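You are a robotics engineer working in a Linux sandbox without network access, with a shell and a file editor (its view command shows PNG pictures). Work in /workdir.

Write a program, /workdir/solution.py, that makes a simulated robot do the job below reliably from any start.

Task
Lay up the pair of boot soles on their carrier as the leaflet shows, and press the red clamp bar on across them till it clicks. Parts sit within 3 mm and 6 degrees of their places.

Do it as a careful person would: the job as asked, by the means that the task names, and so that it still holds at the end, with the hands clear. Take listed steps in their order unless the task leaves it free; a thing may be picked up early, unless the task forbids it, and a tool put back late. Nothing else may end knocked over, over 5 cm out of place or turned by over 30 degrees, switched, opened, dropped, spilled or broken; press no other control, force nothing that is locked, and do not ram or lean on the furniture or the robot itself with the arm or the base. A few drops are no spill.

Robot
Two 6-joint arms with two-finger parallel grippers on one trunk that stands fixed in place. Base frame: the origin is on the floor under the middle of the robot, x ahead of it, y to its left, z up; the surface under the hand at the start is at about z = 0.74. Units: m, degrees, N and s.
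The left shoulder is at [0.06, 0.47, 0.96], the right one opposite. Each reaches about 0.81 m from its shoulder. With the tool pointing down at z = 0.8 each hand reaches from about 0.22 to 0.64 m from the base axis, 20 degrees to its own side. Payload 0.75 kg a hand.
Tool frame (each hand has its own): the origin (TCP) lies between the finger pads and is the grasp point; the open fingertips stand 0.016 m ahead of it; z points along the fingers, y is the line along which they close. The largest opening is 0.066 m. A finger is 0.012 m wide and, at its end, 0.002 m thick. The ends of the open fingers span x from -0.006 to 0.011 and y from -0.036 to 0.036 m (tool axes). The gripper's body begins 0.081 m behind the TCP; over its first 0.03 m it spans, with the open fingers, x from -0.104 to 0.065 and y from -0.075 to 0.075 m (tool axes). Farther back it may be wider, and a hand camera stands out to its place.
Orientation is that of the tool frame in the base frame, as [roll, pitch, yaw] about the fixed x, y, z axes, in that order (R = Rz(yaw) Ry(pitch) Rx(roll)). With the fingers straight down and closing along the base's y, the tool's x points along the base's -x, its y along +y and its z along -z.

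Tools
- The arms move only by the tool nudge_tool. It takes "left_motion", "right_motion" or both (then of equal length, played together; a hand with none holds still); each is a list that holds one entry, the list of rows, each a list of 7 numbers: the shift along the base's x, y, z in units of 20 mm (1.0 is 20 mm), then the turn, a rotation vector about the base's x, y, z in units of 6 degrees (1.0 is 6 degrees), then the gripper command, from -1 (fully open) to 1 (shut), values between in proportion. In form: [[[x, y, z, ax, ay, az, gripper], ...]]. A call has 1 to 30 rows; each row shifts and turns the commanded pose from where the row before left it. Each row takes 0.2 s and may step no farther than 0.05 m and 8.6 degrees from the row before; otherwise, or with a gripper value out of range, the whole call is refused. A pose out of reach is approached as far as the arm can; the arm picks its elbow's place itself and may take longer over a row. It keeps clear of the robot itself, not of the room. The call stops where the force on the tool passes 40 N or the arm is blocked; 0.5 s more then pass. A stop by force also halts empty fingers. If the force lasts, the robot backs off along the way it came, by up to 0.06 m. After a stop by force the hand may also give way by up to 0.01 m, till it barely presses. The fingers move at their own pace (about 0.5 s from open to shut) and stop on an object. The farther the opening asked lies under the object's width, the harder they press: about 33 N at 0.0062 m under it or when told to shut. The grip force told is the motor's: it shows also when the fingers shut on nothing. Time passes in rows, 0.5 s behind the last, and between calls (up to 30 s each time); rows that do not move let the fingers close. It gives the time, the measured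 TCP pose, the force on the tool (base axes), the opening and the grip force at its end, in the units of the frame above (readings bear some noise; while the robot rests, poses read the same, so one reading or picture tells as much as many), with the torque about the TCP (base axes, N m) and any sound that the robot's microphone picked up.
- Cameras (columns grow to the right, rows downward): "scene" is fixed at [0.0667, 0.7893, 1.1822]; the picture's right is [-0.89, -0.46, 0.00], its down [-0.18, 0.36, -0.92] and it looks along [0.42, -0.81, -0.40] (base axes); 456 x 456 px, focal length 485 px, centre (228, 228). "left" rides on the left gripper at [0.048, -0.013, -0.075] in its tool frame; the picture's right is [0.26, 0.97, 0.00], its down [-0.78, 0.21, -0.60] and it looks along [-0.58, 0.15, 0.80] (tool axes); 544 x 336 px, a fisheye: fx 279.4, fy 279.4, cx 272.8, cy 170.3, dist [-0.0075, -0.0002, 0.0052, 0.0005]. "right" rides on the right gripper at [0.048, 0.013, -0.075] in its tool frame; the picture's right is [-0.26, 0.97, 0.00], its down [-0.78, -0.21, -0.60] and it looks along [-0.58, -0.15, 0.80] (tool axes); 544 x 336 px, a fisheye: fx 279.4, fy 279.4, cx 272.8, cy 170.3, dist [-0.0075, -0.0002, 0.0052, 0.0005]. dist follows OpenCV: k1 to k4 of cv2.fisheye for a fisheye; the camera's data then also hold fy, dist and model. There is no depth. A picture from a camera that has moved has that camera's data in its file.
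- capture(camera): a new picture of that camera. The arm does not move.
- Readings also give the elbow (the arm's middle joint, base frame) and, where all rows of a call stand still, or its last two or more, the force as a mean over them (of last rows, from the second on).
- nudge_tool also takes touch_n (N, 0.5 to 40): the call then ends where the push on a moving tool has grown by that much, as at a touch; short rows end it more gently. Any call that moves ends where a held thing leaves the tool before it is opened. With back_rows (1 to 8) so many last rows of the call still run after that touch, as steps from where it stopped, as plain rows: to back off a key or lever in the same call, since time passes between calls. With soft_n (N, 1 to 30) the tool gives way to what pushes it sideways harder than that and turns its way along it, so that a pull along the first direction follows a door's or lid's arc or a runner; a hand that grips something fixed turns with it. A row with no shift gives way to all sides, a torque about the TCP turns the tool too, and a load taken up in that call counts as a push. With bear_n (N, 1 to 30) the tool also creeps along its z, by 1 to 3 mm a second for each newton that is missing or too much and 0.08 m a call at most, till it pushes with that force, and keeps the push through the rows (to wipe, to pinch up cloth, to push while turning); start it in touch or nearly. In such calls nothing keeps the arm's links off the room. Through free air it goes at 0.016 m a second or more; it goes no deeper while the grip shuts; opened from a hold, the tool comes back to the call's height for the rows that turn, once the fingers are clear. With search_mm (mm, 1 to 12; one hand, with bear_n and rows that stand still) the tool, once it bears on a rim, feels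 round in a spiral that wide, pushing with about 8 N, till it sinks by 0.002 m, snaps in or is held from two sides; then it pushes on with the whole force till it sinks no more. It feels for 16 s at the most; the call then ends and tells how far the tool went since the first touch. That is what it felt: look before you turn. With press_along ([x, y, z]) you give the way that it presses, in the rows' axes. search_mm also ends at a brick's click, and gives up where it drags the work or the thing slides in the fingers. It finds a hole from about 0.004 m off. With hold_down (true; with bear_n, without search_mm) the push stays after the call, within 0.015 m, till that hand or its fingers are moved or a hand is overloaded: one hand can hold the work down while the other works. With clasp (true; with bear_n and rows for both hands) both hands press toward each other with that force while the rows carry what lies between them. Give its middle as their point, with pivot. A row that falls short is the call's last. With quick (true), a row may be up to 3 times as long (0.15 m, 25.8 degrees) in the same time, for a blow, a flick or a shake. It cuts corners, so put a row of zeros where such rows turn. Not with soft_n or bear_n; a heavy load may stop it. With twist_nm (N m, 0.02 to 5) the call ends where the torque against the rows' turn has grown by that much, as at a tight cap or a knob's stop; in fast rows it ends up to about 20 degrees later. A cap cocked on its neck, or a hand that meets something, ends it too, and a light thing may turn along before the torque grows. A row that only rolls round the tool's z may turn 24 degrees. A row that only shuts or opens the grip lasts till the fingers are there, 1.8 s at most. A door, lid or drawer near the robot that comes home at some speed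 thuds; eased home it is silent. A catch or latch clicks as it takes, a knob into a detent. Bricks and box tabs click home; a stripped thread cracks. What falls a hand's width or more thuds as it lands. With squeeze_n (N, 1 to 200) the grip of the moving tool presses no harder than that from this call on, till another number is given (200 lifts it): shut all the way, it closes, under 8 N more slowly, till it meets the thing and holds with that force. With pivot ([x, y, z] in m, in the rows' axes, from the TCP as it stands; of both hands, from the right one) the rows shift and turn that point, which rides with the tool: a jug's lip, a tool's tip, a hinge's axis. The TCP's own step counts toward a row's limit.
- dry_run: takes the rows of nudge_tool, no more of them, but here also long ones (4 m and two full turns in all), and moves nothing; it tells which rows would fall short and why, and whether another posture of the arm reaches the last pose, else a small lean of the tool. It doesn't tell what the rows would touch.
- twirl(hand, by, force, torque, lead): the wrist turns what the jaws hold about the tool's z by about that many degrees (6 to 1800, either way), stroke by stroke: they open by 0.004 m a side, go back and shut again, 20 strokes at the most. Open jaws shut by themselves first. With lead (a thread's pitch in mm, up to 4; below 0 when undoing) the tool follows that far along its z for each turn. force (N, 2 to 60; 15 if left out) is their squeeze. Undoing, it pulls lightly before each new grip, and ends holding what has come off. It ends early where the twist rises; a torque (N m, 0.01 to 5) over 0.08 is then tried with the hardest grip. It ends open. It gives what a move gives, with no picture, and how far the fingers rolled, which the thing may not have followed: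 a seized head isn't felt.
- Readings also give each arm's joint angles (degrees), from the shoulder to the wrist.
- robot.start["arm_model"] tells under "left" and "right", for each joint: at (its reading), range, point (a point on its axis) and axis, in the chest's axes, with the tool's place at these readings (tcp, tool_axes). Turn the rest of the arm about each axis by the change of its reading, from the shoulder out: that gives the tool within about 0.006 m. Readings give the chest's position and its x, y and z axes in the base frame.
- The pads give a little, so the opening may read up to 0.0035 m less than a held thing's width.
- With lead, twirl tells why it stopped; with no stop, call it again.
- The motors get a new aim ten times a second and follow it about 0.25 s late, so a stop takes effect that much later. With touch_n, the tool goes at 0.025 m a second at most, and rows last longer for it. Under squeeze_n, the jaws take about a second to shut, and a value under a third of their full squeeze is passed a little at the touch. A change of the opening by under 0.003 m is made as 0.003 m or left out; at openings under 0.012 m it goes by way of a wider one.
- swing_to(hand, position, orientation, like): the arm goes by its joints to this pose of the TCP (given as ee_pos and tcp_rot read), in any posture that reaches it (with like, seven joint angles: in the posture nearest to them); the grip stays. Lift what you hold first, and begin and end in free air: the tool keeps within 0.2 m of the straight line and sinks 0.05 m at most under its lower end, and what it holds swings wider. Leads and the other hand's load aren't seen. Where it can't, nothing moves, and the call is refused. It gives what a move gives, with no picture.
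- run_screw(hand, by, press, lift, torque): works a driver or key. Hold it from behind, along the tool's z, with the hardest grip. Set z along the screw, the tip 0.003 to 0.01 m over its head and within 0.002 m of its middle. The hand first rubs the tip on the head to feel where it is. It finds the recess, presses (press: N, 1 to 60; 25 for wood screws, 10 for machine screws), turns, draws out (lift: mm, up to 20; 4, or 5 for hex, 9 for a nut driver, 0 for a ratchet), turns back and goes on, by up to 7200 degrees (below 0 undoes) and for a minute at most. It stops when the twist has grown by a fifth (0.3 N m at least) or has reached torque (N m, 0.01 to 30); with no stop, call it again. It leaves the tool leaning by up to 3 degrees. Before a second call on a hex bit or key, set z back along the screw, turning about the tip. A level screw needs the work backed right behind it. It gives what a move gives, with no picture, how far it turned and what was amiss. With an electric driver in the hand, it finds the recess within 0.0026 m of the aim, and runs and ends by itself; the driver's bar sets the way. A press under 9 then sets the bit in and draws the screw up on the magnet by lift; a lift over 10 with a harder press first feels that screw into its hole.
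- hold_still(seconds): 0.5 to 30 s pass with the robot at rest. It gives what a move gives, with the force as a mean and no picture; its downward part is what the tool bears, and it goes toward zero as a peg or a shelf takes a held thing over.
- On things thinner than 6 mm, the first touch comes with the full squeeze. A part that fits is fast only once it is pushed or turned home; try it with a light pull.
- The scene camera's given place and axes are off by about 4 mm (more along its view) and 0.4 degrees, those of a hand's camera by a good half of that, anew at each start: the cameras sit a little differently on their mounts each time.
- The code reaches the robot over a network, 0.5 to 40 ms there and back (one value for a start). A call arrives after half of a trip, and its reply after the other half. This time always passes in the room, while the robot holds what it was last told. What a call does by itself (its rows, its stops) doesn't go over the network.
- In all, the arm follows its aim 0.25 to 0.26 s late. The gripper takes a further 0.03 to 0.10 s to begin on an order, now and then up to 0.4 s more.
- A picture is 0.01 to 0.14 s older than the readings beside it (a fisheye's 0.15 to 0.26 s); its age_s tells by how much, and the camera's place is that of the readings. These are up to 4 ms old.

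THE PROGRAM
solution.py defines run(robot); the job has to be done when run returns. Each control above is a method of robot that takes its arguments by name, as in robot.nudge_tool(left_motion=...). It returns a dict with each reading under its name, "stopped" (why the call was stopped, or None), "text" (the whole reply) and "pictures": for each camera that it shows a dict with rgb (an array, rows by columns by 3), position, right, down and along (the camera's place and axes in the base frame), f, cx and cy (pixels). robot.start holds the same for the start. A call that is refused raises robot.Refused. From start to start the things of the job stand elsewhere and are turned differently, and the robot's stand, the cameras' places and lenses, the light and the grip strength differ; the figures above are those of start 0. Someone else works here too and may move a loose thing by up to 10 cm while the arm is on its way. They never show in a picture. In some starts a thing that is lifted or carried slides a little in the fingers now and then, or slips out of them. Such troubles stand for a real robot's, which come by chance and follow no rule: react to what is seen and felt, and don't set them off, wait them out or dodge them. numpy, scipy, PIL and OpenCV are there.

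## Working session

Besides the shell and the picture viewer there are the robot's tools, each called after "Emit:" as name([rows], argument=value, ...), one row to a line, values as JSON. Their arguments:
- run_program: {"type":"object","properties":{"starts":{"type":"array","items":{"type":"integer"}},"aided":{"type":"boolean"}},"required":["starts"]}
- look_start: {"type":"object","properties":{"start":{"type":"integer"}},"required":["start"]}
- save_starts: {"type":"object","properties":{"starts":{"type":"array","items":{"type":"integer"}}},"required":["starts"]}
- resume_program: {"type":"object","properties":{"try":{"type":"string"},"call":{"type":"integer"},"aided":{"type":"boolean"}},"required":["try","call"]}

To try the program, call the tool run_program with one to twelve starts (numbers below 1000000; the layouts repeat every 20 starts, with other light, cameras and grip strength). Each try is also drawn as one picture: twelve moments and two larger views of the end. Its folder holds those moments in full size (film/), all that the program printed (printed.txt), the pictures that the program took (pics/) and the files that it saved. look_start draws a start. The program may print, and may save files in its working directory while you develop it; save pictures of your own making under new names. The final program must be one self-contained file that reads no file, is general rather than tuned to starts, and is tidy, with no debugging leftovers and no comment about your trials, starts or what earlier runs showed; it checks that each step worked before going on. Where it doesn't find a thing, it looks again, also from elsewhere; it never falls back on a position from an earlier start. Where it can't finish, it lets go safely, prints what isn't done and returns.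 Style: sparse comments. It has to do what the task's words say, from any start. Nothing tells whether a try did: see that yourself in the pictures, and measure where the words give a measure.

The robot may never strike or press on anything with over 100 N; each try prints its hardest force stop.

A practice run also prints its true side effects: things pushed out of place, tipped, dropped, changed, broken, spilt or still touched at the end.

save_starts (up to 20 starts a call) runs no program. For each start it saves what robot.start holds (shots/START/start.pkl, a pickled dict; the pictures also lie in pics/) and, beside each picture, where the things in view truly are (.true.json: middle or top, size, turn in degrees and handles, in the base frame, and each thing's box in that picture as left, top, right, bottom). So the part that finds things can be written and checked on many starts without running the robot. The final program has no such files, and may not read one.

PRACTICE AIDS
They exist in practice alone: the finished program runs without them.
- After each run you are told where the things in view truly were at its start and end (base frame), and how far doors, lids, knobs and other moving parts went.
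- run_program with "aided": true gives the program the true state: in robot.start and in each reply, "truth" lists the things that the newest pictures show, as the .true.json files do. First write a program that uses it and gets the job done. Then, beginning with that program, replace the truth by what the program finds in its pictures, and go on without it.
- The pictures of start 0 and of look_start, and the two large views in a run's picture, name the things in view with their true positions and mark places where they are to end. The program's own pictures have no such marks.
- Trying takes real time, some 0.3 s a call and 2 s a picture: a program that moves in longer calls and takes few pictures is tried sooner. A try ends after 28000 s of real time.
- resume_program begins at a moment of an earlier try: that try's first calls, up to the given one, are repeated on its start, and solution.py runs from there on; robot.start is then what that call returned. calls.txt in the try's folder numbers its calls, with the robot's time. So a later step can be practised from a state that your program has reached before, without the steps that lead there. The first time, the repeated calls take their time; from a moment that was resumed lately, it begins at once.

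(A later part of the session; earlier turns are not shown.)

View /workdir/v/a.png

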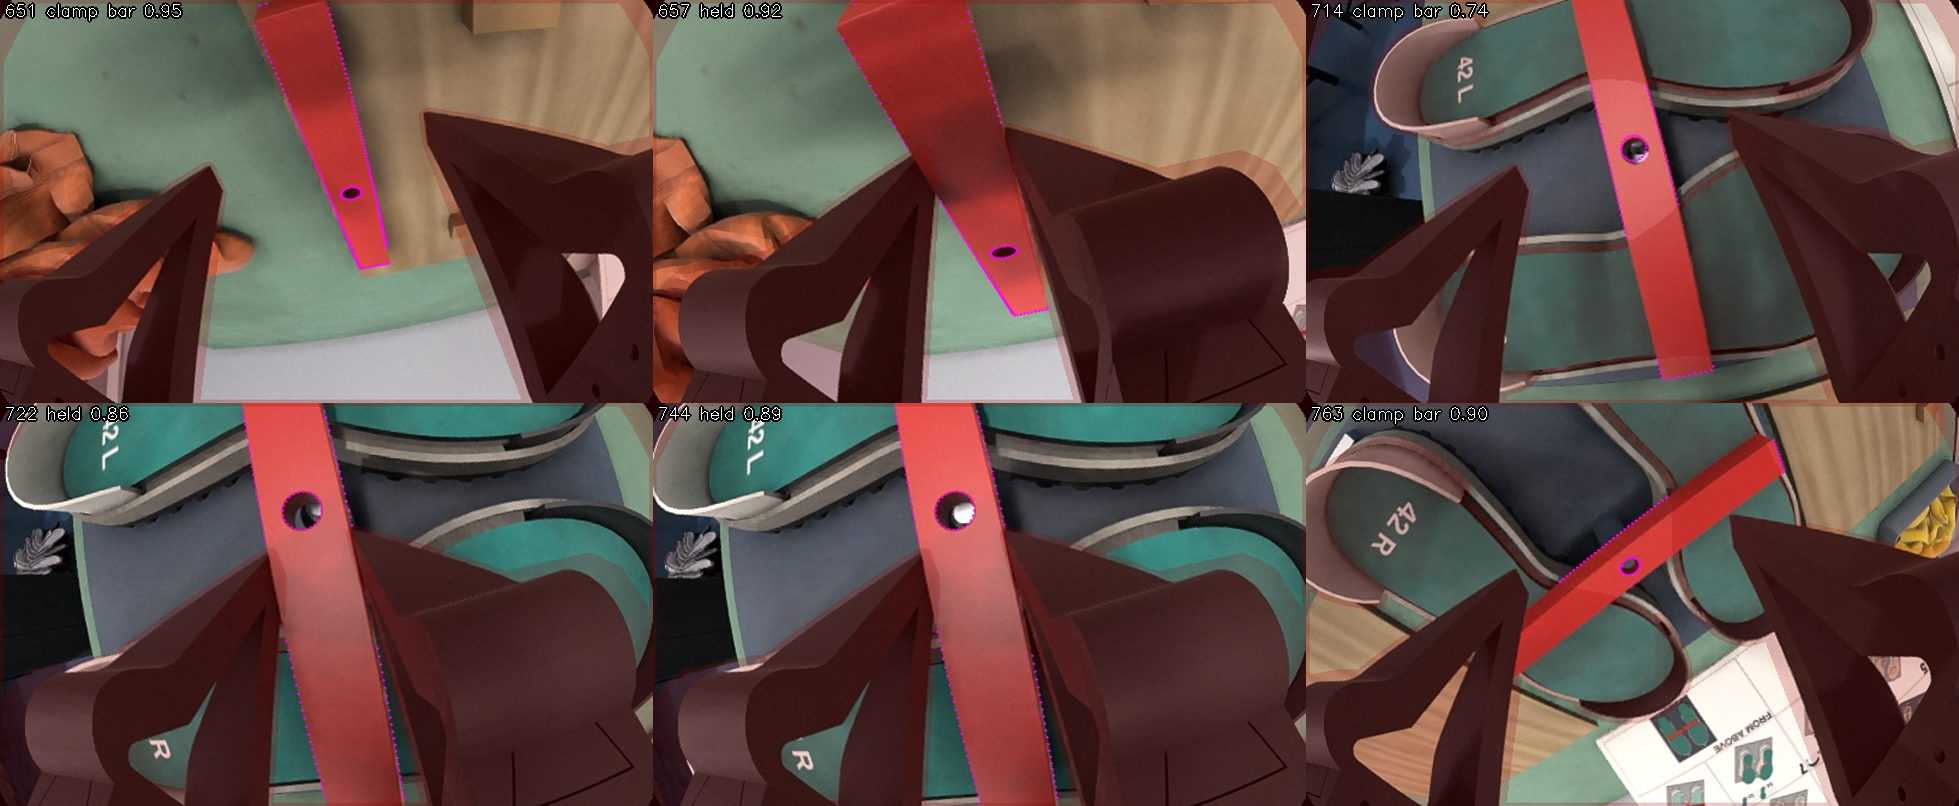

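```bash
cd /workdir; wc -l src/*.py; cat src/f_plan.py
```

```text
  139 src/a_geom.py
   96 src/b_arm.py
  234 src/c_shapes.py
  277 src/d_vision.py
   13 src/e_colour.py
  187 src/f_plan.py
  346 src/g_job.py
  376 src/h_lay.py
 1668 total


# ---------------------------------------------------------------- room for the hand


def cloud(cells, spacing):
    """Points along the edges and diagonals of convex cells."""
    P = []
    for cell in cells:
        a, b = (cell[k] for k in np.triu_indices(len(cell), 1))
        P.append((a + (b - a) * np.linspace(0, 1, 40)[:, None, None]).reshape(-1, 3))
    P = np.vstack(P)
    return P[np.unique(np.round(P / spacing), axis=0, return_index=True)[1]]


def box(x, y, z):
    return np.stack(np.meshgrid(x, y, z), -1).reshape(-1, 3).astype(float)


FINGER = np.vstack([WEDGE, cloud([WEDGE], 6), cloud([BOSS], 16)])
BODY = [box((-20, 20), (-75, 75), (-81, -111)), box((30, 66), (-35, 35), (-68, -111)), box((-104, -60), (-25, 25), (-93, -111))]
BODY = np.vstack(BODY + [cloud(BODY, 22)])


def hand_points(opening):
    return np.vstack(fingers(FINGER, opening) + [BODY])


class Relief:
    """Height of whatever stands at each spot, from polygons with their heights."""
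    CELL, CORNER, SIZE = 2, np.array([-200, -900]), (900, 640)

    def __init__(self, patches, ground):
        self.maps = {0: np.full(self.SIZE, ground, np.float32)}
        for height, polygon in sorted(patches, key=lambda patch: patch[0]):
            cv2.fillPoly(self.maps[0], [((polygon[:, :2] - self.CORNER) / self.CELL * 16).astype(np.int32)], float(max(height, ground)), 8, 4)

    def clearance(self, X, margin=0):
        """How far the lowest of some points lies over all that is within a margin of it."""
        if margin not in self.maps:
            self.maps[margin] = cv2.dilate(self.maps[0], cv2.getStructuringElement(cv2.MORPH_ELLIPSE, (margin // self.CELL * 2 + 1,) * 2))
        j, i = np.moveaxis(np.rint((X[..., :2] - self.CORNER) / self.CELL).astype(int), -1, 0)
        return (X[..., 2] - self.maps[margin][i.clip(0, self.SIZE[0] - 1), j.clip(0, self.SIZE[1] - 1)]).min(-1)


def patches(cells, T):
    placed = [apply(T, cell).astype(np.float32) for cell in cells]
    return [(P[:, 2].max(), cv2.convexHull(P[:, :2].copy())[:, 0]) for P in placed]


def fixtures(carrier, desk):
    """The carrier, and room left for the leaflet and other things that lie behind and beside the boards."""
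    inner = CARRIER.sole - normals(CARRIER.sole) * 3.5
    rim = np.vstack([CARRIER.sole, CARRIER.sole[:1], inner[:1], inner[::-1]])
    own = [(z, P * [1, side]) for side in (1, -1) for z, P in ((FLOOR, CARRIER.sole), (RIM, rim))]
    own += [(PLATE, trapezoid(330, 270, 270, 1, 200)), (POST + 1, circle(9.5, 16)), (PIN, circle(4.5, 12))]
    strip = lambda x, y0, y1: np.array([(x, y0), (900, y0), (900, y1), (x, y1)])
    others = [(760 + 1.3 * k, strip(235 + k, -300, 200)) for k in range(0, 180, 15)] + [(790, strip(235, -700, 700))]
    others += [(815, strip(-300, 530 * side, 900 * side)) for side in (1, -1)]
    return [(z + T[2, 3], apply(T, lifted(P, 0))) for T, flat in ((carrier, own), (desk, others)) for z, P in flat]


def spacers(part):
    """The two blocks that an insole lies on at first."""
    return [(SPACERS, apply(part.pose, lifted(trapezoid(26, 46, 46, 1, 40) + [x, 4 * part.side], 0))) for x in (-88, 80)]


def strain(hand, T):
    """How near a pose of the tool takes the joints to their limits; infinite where it is out of reach."""
    _, upper, elbow, forearm, pitch, roll = np.moveaxis(ik(hand, T)[0], -1, 0)
    near = np.array([ramp(upper, 55, 67), ramp(elbow - KINK, 40, 10), ramp(abs(forearm), 80, 150),
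                     ramp(pitch, 30, 10), ramp(pitch, 105, 120), ramp(abs(roll), 148, 168)])
    return np.where((near >= 1).any(0), np.inf, (near ** 2).sum(0))


def awkwardness(hand, tools, opening, relief):
    """Cost of working at each of some poses of the tool."""
    cost = strain(hand, tools) + strain(hand, shift(z=45) @ tools)
    able = np.isfinite(cost)
    X = apply(tools[able], hand_points(opening))
    body = relief.clearance(X[:, -len(BODY):], 14)
    tight, loose = np.minimum(relief.clearance(X, 2), body), relief.clearance(X, 6)
    cost[able] += np.select([tight < -16, tight < -1.5], [np.inf, 12 - tight], ramp(loose, 0, -6)) + 2 * ramp(body, 15, 0)
    return cost


# ---------------------------------------------------------------- the parts and how to hold them

# colour, width between the fingers, depth of the seat, play in it, turns that leave the part alike
KINDS = {'heel cushion': ('blue', 38, 6, 1.0, range(0, 360, 15)), 'shank': ('yellow', 18, 6, 1.1, (0, 180)),
         'forefoot pad': ('orange', 55, 6, 1.0, (0,)), 'heel counter': ('white', 3, 6, 1.6, (0,)), 'toe guard': ('black', 3, 6, 1.6, (0,)),
         'insole': ('teal', 57, 0, 1.5, (0,)), 'clamp bar': ('red', 24, PIN - POST, 2.0, (0, 180))}
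# where the left insole's waist can lie, with the insole across both soles between the post and the walls
CROSSINGS = [(-47, -10, 89), (-46, 0, 89), (-45, 10, 89), (-45, 20, 89), (-45, 40, 87), (-46, 60, 87), (45, 0, -91), (47, -20, -89)]


def pinches(kind, side, shape):
    """Frames whose y is a line to close along and whose origin is for the lowest corner of the fingers, with their costs."""
    if isinstance(shape, Wall):
        found = []
        for k in range(6, 43, 3):
            n, z = np.r_[shape.normal[k], 0], max(shape.height[k] - 15, 12)
            up, along = unit(n * shape.flare + [0, 0, 1]), np.cross([0, 0, 1], n)
            found.append((pose(np.c_[along, np.cross(up, along), up], np.r_[shape.base[k], z] + n * shape.flare * z), ((k - 24) / 24) ** 2))
        return found
    return {'heel cushion': [(level(0, 0, 4.6, yaw), 0) for yaw in range(0, 180, 15)],
            'shank': [(level(x, 0, 4.6, 0), (x / 25) ** 2) for x in range(-30, 31, 10)],
            'forefoot pad': [(level(0, 0, 4.6, 90), 0)] + [
                (level(15.5 - 17.6 * np.tan(np.radians(abs(yaw))), 0, 4.4, yaw), (yaw / 18) ** 2) for yaw in (-24, -17, -10, 10, 17, 24)],
            'insole': [(level(x, y * side, z, yaw * side), yaw / 10 + (z == 0)) for x, y, yaw in ((-22, 5.6, 0), (-34, 5.1, 3)) for z in (0, -2.7)],
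            'clamp bar': [(level(x, 0, 4, 0), (x / 45) ** 2) for x in range(-60, 61, 20)]}[kind]


def in_sight(hand, X, opening):
    """Which points in the tool's frame its camera sees past the fingers."""
    eye, c = mount(hand)[:3, 3], unit(apply(inv(mount(hand)), X))
    framed = (abs(unit(c[..., :2]) * np.arccos(c[..., 2:])) < [0.9, 0.56]).all(-1)
    front = np.cross(WEDGE[4] - WEDGE[1], [0, 1, 0])
    way = (WEDGE[1] - eye) @ front / ((X - eye) @ front)
    _, y, z = np.moveaxis(eye + (X - eye) * way[..., None], -1, 0)
    return framed & ~((0 < way) & (way < 1) & (0 < abs(y) - opening / 2) & (abs(y) - opening / 2 < 11 - 0.45 * z))


class Part:
    def __init__(self, kind, side):
        self.kind, self.side = kind, side
        self.name = {1: 'left ', -1: 'right ', 0: ''}[side] + kind
        self.shape = SHAPES.get(self.name) or SHAPES[kind]
        self.colour, self.width, self.depth, self.play, self.turns = KINDS[kind]
        self.opening = min(self.width + 15, 66)
        self.stout = kind in ('heel cushion', 'shank', 'forefoot pad', 'clamp bar')
        self.place = place(kind, side)
        self.pose, self.seated, self.fumbles = None, False, 0
        self.grasps, self.costs = self.ways_to_hold()

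    def ways_to_hold(self):
        """Poses of the tool in the part's frame. Those cost least that give the hand's camera a full view from above."""
        frames, costs = map(np.array, zip(*pinches(self.kind, self.side, self.shape)))
        k, flip, lean = (a.ravel() for a in np.meshgrid(range(len(frames)), (0, 180), np.arange(-50, 46, 5)))
        tips = shift(-0.1 * lean, 0, 5 * abs(np.sin(np.radians(lean))))
        tools = frames[k] @ turn(2, flip) @ tips @ turn(1, lean) @ DOWN @ shift(*-FINGERTIP)
        shown = np.array([in_sight(hand, apply(inv(tools), self.shape.points), self.width + (3 if self.width > 5 else -3)).mean(1) for hand in SIDE])
        cost = costs[k] + ((lean - 20) / 40) ** 2 + (lean / 45) ** 2 + 2 * (1 - shown) ** 2
        cost += 6 * ramp(lean, 10, -10) * (self.depth > 0)
        free = Relief(patches(self.shape.cells, np.eye(4)), -99).clearance(apply(tools, hand_points(self.opening)), 2) > 0
        return tools[free], cost[:, free]

    def shun(self, grasp):
        self.costs = self.costs + 1.5 * ramp(norm(self.grasps[:, :3, 3] - grasp[:3, 3]) + 40 * norm(self.grasps[:, :3, 0] - grasp[:3, 0]), 30, 5)

    def places(self, carrier):
        return carrier @ self.place @ turn(2, np.array(self.turns))


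def stations(part, carrier, desk, relief):
    """Free spots where a part can be put down to be taken anew: on a board, or, for an insole, across the soles."""
    T = np.array([level(x, y * side, 0, yaw) for side in (1, -1) for x, y in ((-70, 195), (0, 195), (-60, 235), (0, 235), (60, 235), (-60, 285), (0, 285))
                  for yaw in range(0, 360, 30)]) @ shift(*-part.shape.centre[:2])
    top = lambda T, margin: -relief.clearance(apply(T, lifted(np.vstack([part.shape.points, part.shape.inside])[:, :2], 0)), margin)
    T = shift(z=BOARD) @ desk @ T[(top(desk @ T, 8) < BOARD + 2) & (abs(apply(T, part.shape.foot)[..., 1]).min(1) > 160)]
    if part.kind == 'insole':
        x, y, yaw = np.transpose(CROSSINGS)
        across = carrier @ level(x, y * part.side, 0, yaw * part.side) @ shift(22, -5.6 * part.side)
        T = np.vstack([T, shift(z=top(across, 0)) @ across])
    return T[T[:, 2, 3] < POST]


def plan(part, carrier, desk, relief, held=None, aside=False):
    """The cheapest hand and grasp, and where to take the part with them: to its place, or to a station on the way there."""
    def costs(poses, hands=SIDE, grasps=part.grasps, own=part.costs / 2):
        tools = (poses[:, None] @ grasps).reshape(-1, 4, 4)
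        return np.stack([awkwardness(hand, tools, part.opening, relief).reshape(len(poses), len(grasps)) for hand in hands], 1) + own

    goals, slack = part.places(carrier), shift(z=5 if held else 1.5)
    lands = slack @ goals
    first = ([held[0]], held[1][None], 0) if held else (list(SIDE), part.grasps, part.costs / 2)
    start = 0 if held else costs(part.pose[None])
    total = start + costs(lands, *first) + 100 * aside
    if total.min() > 4.5 + 2 * bool(held):
        halts = stations(part, carrier, desk, relief)
        take, leave = costs(halts), costs(slack @ halts)
        onward = (take + costs(lands).min(0)).min((1, 2), initial=np.inf) + 3
        onward = np.minimum(onward, (take + (leave + onward[:, None, None]).min(0, initial=np.inf)).min((1, 2), initial=np.inf) + 3)
        total = np.vstack([total, start + (costs(slack @ halts, *first) if held else leave) + onward[:, None, None]])
        goals = np.vstack([goals, halts])
    goal, hand, grasp = np.unravel_index(total.argmin(), total.shape)
    return total.min(), first[0][hand], first[1][grasp], goals[goal], goal < len(lands)
```

```bash
cd /workdir; cat src/g_job.py
```

```text
# ---------------------------------------------------------------- looking and moving


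def gaze(hand, target, distance, spin):
    """Joint angles that point the hand's camera at a target from above."""
    away, eye = target - shoulder(hand), mount(hand)[:3, 3]
    for lean in range(0, 50, 10):
        R = (turn(2, np.degrees(np.arctan2(away[1], away[0]))) @ turn(1, -lean) @ turn(2, spin * SIDE[hand]) @ DOWN)[:3, :3]
        q, short = ik(hand, pose(R, target - R @ (eye + distance * unit(FINGERTIP - eye))), 25)
        if short < 15:
            break
    return q


def parked(hand):
    return ik(hand, shift(360, 420 * SIDE[hand], 1000) @ DOWN)[0]


# span and spread of the search for a part in the fingers: as it was taken, and after it has slid
HOLD_SPREADS = {'round': (([4, 0, 2, 0, 0, 8], [2.5, 0.7, 1, 1.2, 0.8, 4]), ([12, 0, 12, 0, 0, 4], [8, 1, 8, 1.5, 1.2, 3])),
                'long': (([4, 0, 2, 0, 0, 8], [2.5, 0.7, 1, 1.2, 1.5, 4]), ([12, 0, 12, 0, 12, 4], [8, 1, 8, 1.5, 7.5, 3])),
                'heel counter': (([0, 0, 2, 0, 0, 10], [1.2, 0.7, 1, 1.2, 1.5, 6]), ([0, 0, 12, 0, 12, 12], [2, 0.8, 8, 1.2, 8, 10])),
                'toe guard': (([0, 0, 4, 0, 4, 10], [1.5, 0.8, 2, 1.2, 2.5, 6]), ([0, 0, 12, 0, 12, 12], [2, 0.8, 8, 1.2, 8, 10]))}


class Hold:
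    """A part in a hand. The grasp is the tool's pose in the part's frame."""

    def __init__(self, part, arm, grasp):
        self.part, self.hand, self.origin = part, arm.hand, part.pose
        self.grasp = self.anchor = grasp
        self.share, self.aim = 0, np.zeros(4)
        across, pinch = unit(grasp[:3, 1] * [1, 1, 0]), apply(grasp, [1.5, 0, 13])
        self.shape = part.shape.squashed(across, arm.opening + 1.2) if part.kind == 'forefoot pad' else part.shape
        self.hub = inv(grasp) @ level(*part.shape.hub(pinch), heading(grasp @ turn(2, 90)) - 90)


class Bench:
    """Both arms, and what is known of the carrier and the parts."""

    def __init__(self, robot):
        self.robot = robot
        self.arms = {hand: Arm(robot, hand) for hand in SIDE}
        self.cal = Calibration()
        self.white = {hand: np.ones(3) for hand in SIDE}
        self.parts = [Part(kind, side) for kind in PLACES for side in (1, -1)] + [Part('clamp bar', 0)]
        self.hold = self.busy = None
        self.blocks = []

    def known(self, but=None):
        for part in self.parts:
            if part.seated:
                part.pose = self.cal.carrier() @ part.place
        return [part for part in self.parts if part.pose is not None and part is not but]

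    def relief(self, but=None, daring=0):
        ground = BOARD if but is None or self.hold else min(apply(but.pose, but.shape.points)[:, 2].min(), BOARD)
        parts = [patch for part in self.known(but) for patch in patches(part.shape.cells, part.pose)]
        return Relief(fixtures(self.cal.carrier(), shift(z=-daring) @ self.cal.desk()) + self.blocks + parts, ground)

    def holds(self, hand):
        return self.hold if self.hold and self.hold.hand == hand else None

    def tool(self, hand):
        return self.cal.tool(hand, self.arms[hand].q)

    def run_through(self, hand, poses, free=True, onward=False):
        path = np.unwrap(np.vstack([self.arms[hand].q, ik(hand, np.array(poses), 6)[0]]), period=360, axis=0)[1:]
        path[:, 5] = path[:, 5].clip(-172, 172)
        self.arms[hand].follow([self.cal.reading(hand, q) for q in path], free, onward)

    def line(self, hand, *corners, free=False):
        """Straight from pose to pose, in short rows."""
        poses = [self.tool(hand) @ shift(*FINGERTIP)]
        for corner in corners:
            start = poses[-1]
            d = gap_between(corner @ shift(*FINGERTIP), start)
            for s in np.linspace(0, 1, int(norm(d[:3]) / 9 + norm(d[3:]) / 3) + 3)[1:]:
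                s = s * (2 - s)
                poses.append(pose(twist(d * s)[:3, :3] @ start[:3, :3], start[:3, 3] + d[:3] * s))
        self.run_through(hand, np.array(poses[1:]) @ shift(*-FINGERTIP), free)

    def steadied(self, T, s):
        """A path of the tool, changed so that the held part stays upright and, as far as the arm reaches, well over the table."""
        hold = self.hold
        up = T[:, :3, :3] @ hold.grasp[2, :3]
        T = T @ shift(z=-HAND)
        T[:, :3, :3] = Rotation.from_rotvec(np.cross(up, unit(up[0] + np.outer(s, up[-1] - up[0])))).as_matrix() @ T[:, :3, :3]
        T = T @ shift(z=HAND)
        x = apply(T, apply(inv(hold.grasp), [hold.shape.centre]))[:, 0, 0]
        ends = np.minimum(x[0] + 250 * s, x[-1] + 250 * (1 - s))
        wanted = np.linspace(0, 1, 12)[:, None] * (np.minimum(ends, self.cal.desk()[0, 3] - 80) - x).clip(0)
        q = ik(hold.hand, shift(wanted) @ T)[0]
        able = (q[..., 1] < 66) & (q[..., 2] > KINK + 15) & (q[..., 4] > 15) & (q[..., 4] < 118)
        limit = np.where(able.all(0), np.inf, (wanted * able.cumprod(0)).max(0))
        return shift(np.minimum(wanted[-1], (limit + 300 * abs(s - s[:, None])).min(1))) @ T

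    def travel(self, hand, goal, room=14):
        """Straight up, across no higher than need be, and straight down to the goal's joint angles."""
        arm, hold = self.arms[hand], self.holds(hand)
        start = ik(hand, self.tool(hand))[0]
        start += 360 * np.round((arm.q - start) / 360)
        count = int(max(norm((goal - start)[3:]) / 7.5, abs(goal - start)[:3].max() / 4, norm((fk(hand, goal) - fk(hand, start))[:3, 3]) / 22)) + 6
        s = np.cumsum(np.minimum(np.minimum(np.arange(count), np.arange(count, 0, -1)), 4))
        s = s / s[-1]
        T, points = fk(hand, start + np.outer(s, goal - start)), hand_points(max(arm.opening, 33 * (1 - arm.grip)))
        if hold:
            T, points = self.steadied(T, s), np.vstack([points, apply(inv(hold.grasp), hold.shape.points)])
        rise = np.maximum(room - self.relief(hold and hold.part).clearance(apply(T, points), 10), 0)
        rise = (rise - 4 * np.maximum(abs(np.arange(count) - np.arange(count)[:, None]) - 1, 0)).max(1).clip(0)
        steps = lambda height: height * (1 - np.cos(np.linspace(0, np.pi, int(height / 11) + 3)[1:-1])) / 2 if height > 1 else np.zeros(0)
        down = np.r_[steps(rise[-1])[::-1], 0] if rise[-1] > 0 else np.zeros(0)
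        self.run_through(hand, [*shift(z=steps(rise[0])) @ T[0], *shift(z=rise) @ T, *shift(z=down) @ T[-1]])

    def picture(self, hand):
        view = View(self.robot.capture(camera=hand)['pictures'][hand], self.arms[hand], self.white[hand])
        view.T = self.cal.camera(view)
        view.hide_fingers(self.cal.tool(hand, view.q))
        return view

    def look(self, hand):
        """A picture, which also updates the pose of the held part and of the carrier."""
        view = self.picture(hand)
        if self.holds(hand):
            self.check_hold(view)
        self.locate(view, 8)
        if self.holds(hand):
            self.hold.part.pose = self.cal.tool(hand, view.q) @ inv(self.hold.grasp)
        return view

    def locate(self, view, span, least=0.6):
        free, carrier = view.without(self.known()), self.cal.carrier()
        view.carrier, view.located, view.lost = carrier, False, False
        if len(outline(view, CARRIER, carrier, free)[0]) > 70:
            fit = lock([view], CARRIER, 'light', carrier, [span, span, 0, 0, 0, span / 4], [10, 10, 4, 2, 2, 3], free=[free], tries=8)
            note('carrier', view, fit, CARRIER, free, gap_between(fit.T @ shift(*CARRIER.centre), carrier @ shift(*CARRIER.centre)))  #dbg
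            view.located, view.lost = fit.share > max(least, 0.75 * (fit.count < 120)), fit.share < 0.6
            if view.located:
                self.cal.update(view, fit)

    def check_hold(self, view):
        """Measure how the part lies in the fingers. Its outline tells little of its depth, so that stays as it was unless the part has slid."""
        hold, tool = self.hold, self.cal.tool(view.hand, view.q)
        part, hub, anchor = hold.part, tool @ hold.hub, tool @ inv(hold.anchor)
        followed = isinstance(part.shape, Wall) and hold.share > 0
        shape, plump = hold.shape.sunk(6) if followed else hold.shape, part.kind in ('heel cushion', 'forefoot pad')
        near, wide = HOLD_SPREADS.get(part.kind, HOLD_SPREADS['round' if plump else 'long'])
        if hold.share:
            spread = np.array([0.6, 0.3, 0.3, 0.4, 0.4 if plump else 2.5, 0.6]) / (20 if part.kind == 'toe guard' else 1)
            fit = Fit([view], shape, part.colour, tool @ inv(hold.grasp), spread, anchor, hub)
        else:
            fit = lock([view], shape, part.colour, anchor, *near, hub, tries=6)
        note('held', view, fit, shape, view.free, gap_between(inv(hub) @ fit.T @ inv(anchor) @ hub, np.eye(4)))  #dbg
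        if fit.share < (0.55 if followed else 0.85):
            starts = [(anchor, wide)] + [(shift(*-drop * anchor[:3, 2]) @ anchor, near) for drop in (3.5, 7)]
            slid = max((lock([view], shape, part.colour, T, *room, hub, tries=4) for T, room in starts), key=lambda fit: fit.share)
            note('held wide', view, slid, shape, view.free, gap_between(inv(hub) @ slid.T @ inv(anchor) @ hub, np.eye(4)))  #dbg
            if slid.share > max(fit.share + (0.15 if followed else 0.07), 0.62):
                fit, hold.share = slid, 0
        if fit.share < (0.3 if hold.share else 0.5):
            raise Trouble(f'the {part.name} is not seen in the hand')
        part.pose, hold.grasp = fit.T, inv(fit.T) @ tool
        if not hold.share:
            hold.anchor, hold.share = hold.grasp, fit.share

    def view_of(self, hand, x, y, distance, spin):
        """Look at a spot given from where the carrier stood at first."""
        self.travel(hand, gaze(hand, apply(self.cal.desk(), [x, y, 770]), distance, spin), 40)
        view = self.look(hand)
        if view.lost:
            self.regain_carrier(hand)
        return view

    def another_view(self, hand, target, distance, views):
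        """Look at a point from a direction unlike those of earlier views."""
        q = np.array([gaze(hand, target, distance, spin) for spin in range(-180, 180, 20)])
        tools = fk(hand, q)
        sight = unit((tools @ mount(hand))[:, :3, 3] - target)
        cost = np.minimum(strain(hand, tools), 5) + abs(q - self.arms[hand].q).max(1) / 150 + ramp(sight[:, 2], 0.8, 0.5)
        for view in views:
            cost += 3 * ramp(sight @ unit(view.T[:3, 3] - target), 0.8, 1)
        self.travel(hand, q[cost.argmin()], 25 if len(self.known()) == len(self.parts) else 60)
        return self.look(hand)

    def use(self, hand):
        if self.busy not in (None, hand):
            self.arms[self.busy].set_grip(66)
            self.travel(self.busy, parked(self.busy), 25)
        self.busy = hand

    # ------------------------------------------------------------ finding things

    def find_carrier(self, hand):
        for x, y, spin in ((500, 30, 140), (450, 100, 0), (560, -20, -120), (480, 60, 70)):
            q = gaze(hand, np.array([x, y * SIDE[hand], 770]), 330, spin)
            self.travel(hand, q, 40)
            view = self.picture(hand)
            if not self.cal.mounted[hand]:
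                view.T = mount(hand)
                fit = lock([view], Fingers(view.opening), 'light', np.eye(4), [4, 4, 4, 0, 0, 0], [3, 3, 3, 0.01, 0.01, 0.01], free=[view.frame])
                note('fingers', view, fit, Fingers(view.opening), view.frame, fit.T[:3, 3])  #dbg
                if fit.share < 0.5:
                    continue
                self.cal.mounts[hand], self.cal.mounted[hand] = inv(fit.T) @ mount(hand), True
                view.T = self.cal.camera(view)
                view.hide_fingers(self.cal.tool(hand, view.q))
            for _, T in search([view], [view.free], CARRIER, 'light', 0, (300, 750, -250, 250), np.arange(-21, 22, 3)):
                fit = lock([view], CARRIER, 'light', T, [4, 4, 0, 6, 6, 0], [20, 20, 20, 5, 5, 5], tries=6)
                note('found carrier', view, fit, CARRIER, view.free, fit.T[:3, 3])  #dbg
                if fit.share > 0.6:
                    if not any(self.cal.x):
                        self.cal.begin(fit.T)
                    self.cal.update(view, fit)
                    sole = sample(view.rgb, view.project(CARRIER.inside, view.carrier))
                    sole = sole[(sole.mean(1) > np.percentile(sole.mean(1), 30)) & (sole.max(1) < 250) | (sole.mean(1) == np.sort(sole.mean(1))[len(sole) // 2])]
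                    self.white[hand] = np.median(sole / sole.mean(1)[:, None], 0)
                    return
        raise Trouble('the carrier is not to be seen')

    def regain_carrier(self, hand):
        """Look for the carrier where it was, and else all about."""
        start, views = self.cal.carrier(), []
        x, y = start[:2, 3]
        self.cal.loosen(15)
        for _ in range(3):
            view = self.another_view(hand, apply(start, CARRIER.centre), 300, views)
            views.append(view)
            if view.located:
                return
            self.cal.doubt(hand)
            for _, T in search([view], [view.free], CARRIER, 'light', 0, (x - 280, x + 280, y - 260, y + 260), heading(start) + np.arange(-15, 16, 3), 6):
                self.cal.loosen(5, T)
                self.locate(view, 8, 0.72)
                if view.located:
                    return
            self.cal.loosen(0, start)
        raise Trouble('the carrier is not to be seen')

    def refine(self, part, views, T, span, rise=4):
        """Fit a part near a pose, whose tilt is kept unless another fits clearly better. One view tells little of a flat part's tilt."""
        sunk = part.depth == 6 and self.from_place(part, T) < 6
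        free, shape = [view.without(self.known(part)) for view in views], part.shape.sunk(FLOOR - T[2, 3]) if sunk else part.shape
        wall = isinstance(shape, Wall)

        def fitted(T, span, rocking):
            fit = lock(views, shape, part.colour, T, [span, span, 0, rocking, rocking, 4], [10, 10, rise, *[10 if rocking else 0.7] * 2, 10], free=free)
            like = np.concatenate([covered(view, shape, part.colour, fit.T, mask) for view, mask in zip(views, free)])
            fit.worth = fit.share * min(like.sum() / (len(like) + 1) * 2, 1) * min(fit.count / 30, 1)
            return fit

        fit = fitted(T, span, 0)
        if fit.worth < 0.85 and wall or fit.worth < 0.72 and len(views) > 1:
            other, margin = fitted(T, span, min(2 * span, 8)), 0.06 if wall else 0.12
            if tilt(other.T) < 3.5:
                other, margin = fitted(levelled(other.T, shape.centre), 2, 0), 0
            fit = other if other.worth > fit.worth + margin else fit
        note(part.name, views[-1], fit, shape, free[-1], np.r_[gap_between(fit.T @ shift(*part.shape.centre), T @ shift(*part.shape.centre)), fit.worth, tilt(fit.T)])  #dbg
        return fit

    def gone(self, part, view):
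        """Whether a picture shows that a loose part is no longer where it lay."""
        like = covered(view, part.shape, part.colour, part.pose, view.without(self.known(part)))
        return not part.seated and len(like) > 1000 and like.mean() < 0.3

    def from_place(self, part, T):
        return norm(apply(T, part.shape.centre) - apply(self.cal.carrier() @ part.place, part.shape.centre))

    def judge(self, part, views):
        """Measure whether a part sits in its place."""
        carrier = self.cal.carrier()
        for view in views:
            view.T, view.carrier = carrier @ inv(view.carrier) @ view.T, carrier
        places, middle = part.places(carrier), shift(*part.shape.centre)
        place = places[abs(wrap(heading(places) - heading(part.pose))).argmin()]
        fit = self.refine(part, views, place, 2)
        miss = gap_between(fit.T @ middle, place @ middle)
        note('inspect', None, None, None, None, np.r_[miss, fit.worth])  #dbg
        # what has gone into its pocket stays there unless it is knocked well out of it
        slack = 2.7 * (part.seated and part.depth == 6)
        errors = np.array([norm(miss[:2]), miss[2], tilt(fit.T), abs(miss[5]) * (len(part.turns) < 3)])
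        limits = np.array([2.3, {'clamp bar': 6, 'insole': 5, 'toe guard': 2.6}.get(part.kind, 1.9), 3.5, 4.5])
        part.seated = bool(fit.worth > 0.5 and (errors < limits + slack).all())
        return fit

    def spot(self, part, views, area, heights):
        """The best fit of a part anywhere in an area of the table."""
        free = [view.without(self.known(part)) for view in views]
        yaws = [0] if len(part.turns) > 2 else np.arange(0, 360 / len(part.turns), 10)
        found = sorted((hit for z in heights for hit in search(views, free, part.shape, part.colour, z, area, yaws)), key=lambda hit: -hit[0])
        fits = [self.refine(part, views, T, 4) for score, T in found[:3] if score > max(0.2, 0.75 * found[0][0])]
        return max(fits, key=lambda fit: fit.worth, default=None)

    def survey(self, hand):
        """Learn the arm's errors from views of the carrier; give views of the board on its side."""
        side = SIDE[hand]
        self.use(hand)
        self.find_carrier(hand)
        for x, y, distance, spin in ((-40, 60, 230, 0), (30, 50, 220, -80), (40, 60, 200, 110)):
            self.view_of(hand, x, y * side, distance, spin)
        return [self.view_of(hand, x, y * side, 325, spin) for x, y, spin in ((-70, 260, -100), (0, 330, 0), (60, 280, 100))]

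    def take_stock(self, views):
        side, (x, y) = SIDE[views[0].hand], self.cal.desk()[:2, 3]
        area = (x - 205, x + 205, *sorted([y + 140 * side, y + 510 * side]))
        for view in views:
            view.T = self.cal.camera(view)
        for part in self.parts:
            if part.pose is None and (part.side == side or part.kind in ('insole', 'clamp bar')):
                fit = self.spot(part, views, area, [SPACERS if part.kind == 'insole' else BOARD])
                if fit and fit.worth > 0.65:
                    part.pose = fit.T

    def find(self, part):
        """Look for a part about where it was last seen, then all over the table."""
        middle = apply(self.cal.desk(), [0, 0, BOARD])
        spots = [middle + [0, y * (part.side or -1) * (-1 if part.kind == 'insole' else 1), 0] for y in (290, 0, -290)]
        if part.pose is not None:
            spots.insert(0, np.r_[apply(part.pose, part.shape.centre)[:2], BOARD])
        part.pose, part.seated = None, False
        for spot in spots:
            hand, views = 'left' if spot[1] > 0 else 'right', []
            self.use(hand)
            self.arms[hand].set_grip(66)
            for _ in range(3):
                views.append(self.another_view(hand, spot, 310, views))
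            fit = self.spot(part, views, (spot[0] - 230, spot[0] + 230, spot[1] - 220, spot[1] + 220), (TABLE, BOARD, SPACERS, FLOOR, FLOOR + 10))
            if fit and fit.worth > 0.2:
                spot, views = apply(fit.T, part.shape.centre), []
                for _ in range(2):
                    views.append(self.another_view(hand, spot, 220, views))
                fit, middle = self.refine(part, views, fit.T, 6), shift(*part.shape.centre)
                if part.stout:
                    other = self.refine(part, views, fit.T @ middle @ turn(0, 90) @ inv(middle), 4)
                    fit = other if other.worth > fit.worth + 0.15 else fit
                if fit.worth < 0.7:
                    views.append(self.another_view(hand, spot, 220, views))
                    T = tumble(views, [view.without(self.known(part)) for view in views], part.shape, part.colour, fit.T)
                    fit = max((self.refine(part, views, T, 2) for T in (fit.T, T)), key=lambda fit: fit.worth)
                if fit.worth > 0.5:
                    part.pose = fit.T
                    if self.from_place(part, fit.T) < 6:
                        self.judge(part, views)
                    return
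        raise Trouble(f'the {part.name} is not to be seen')
```

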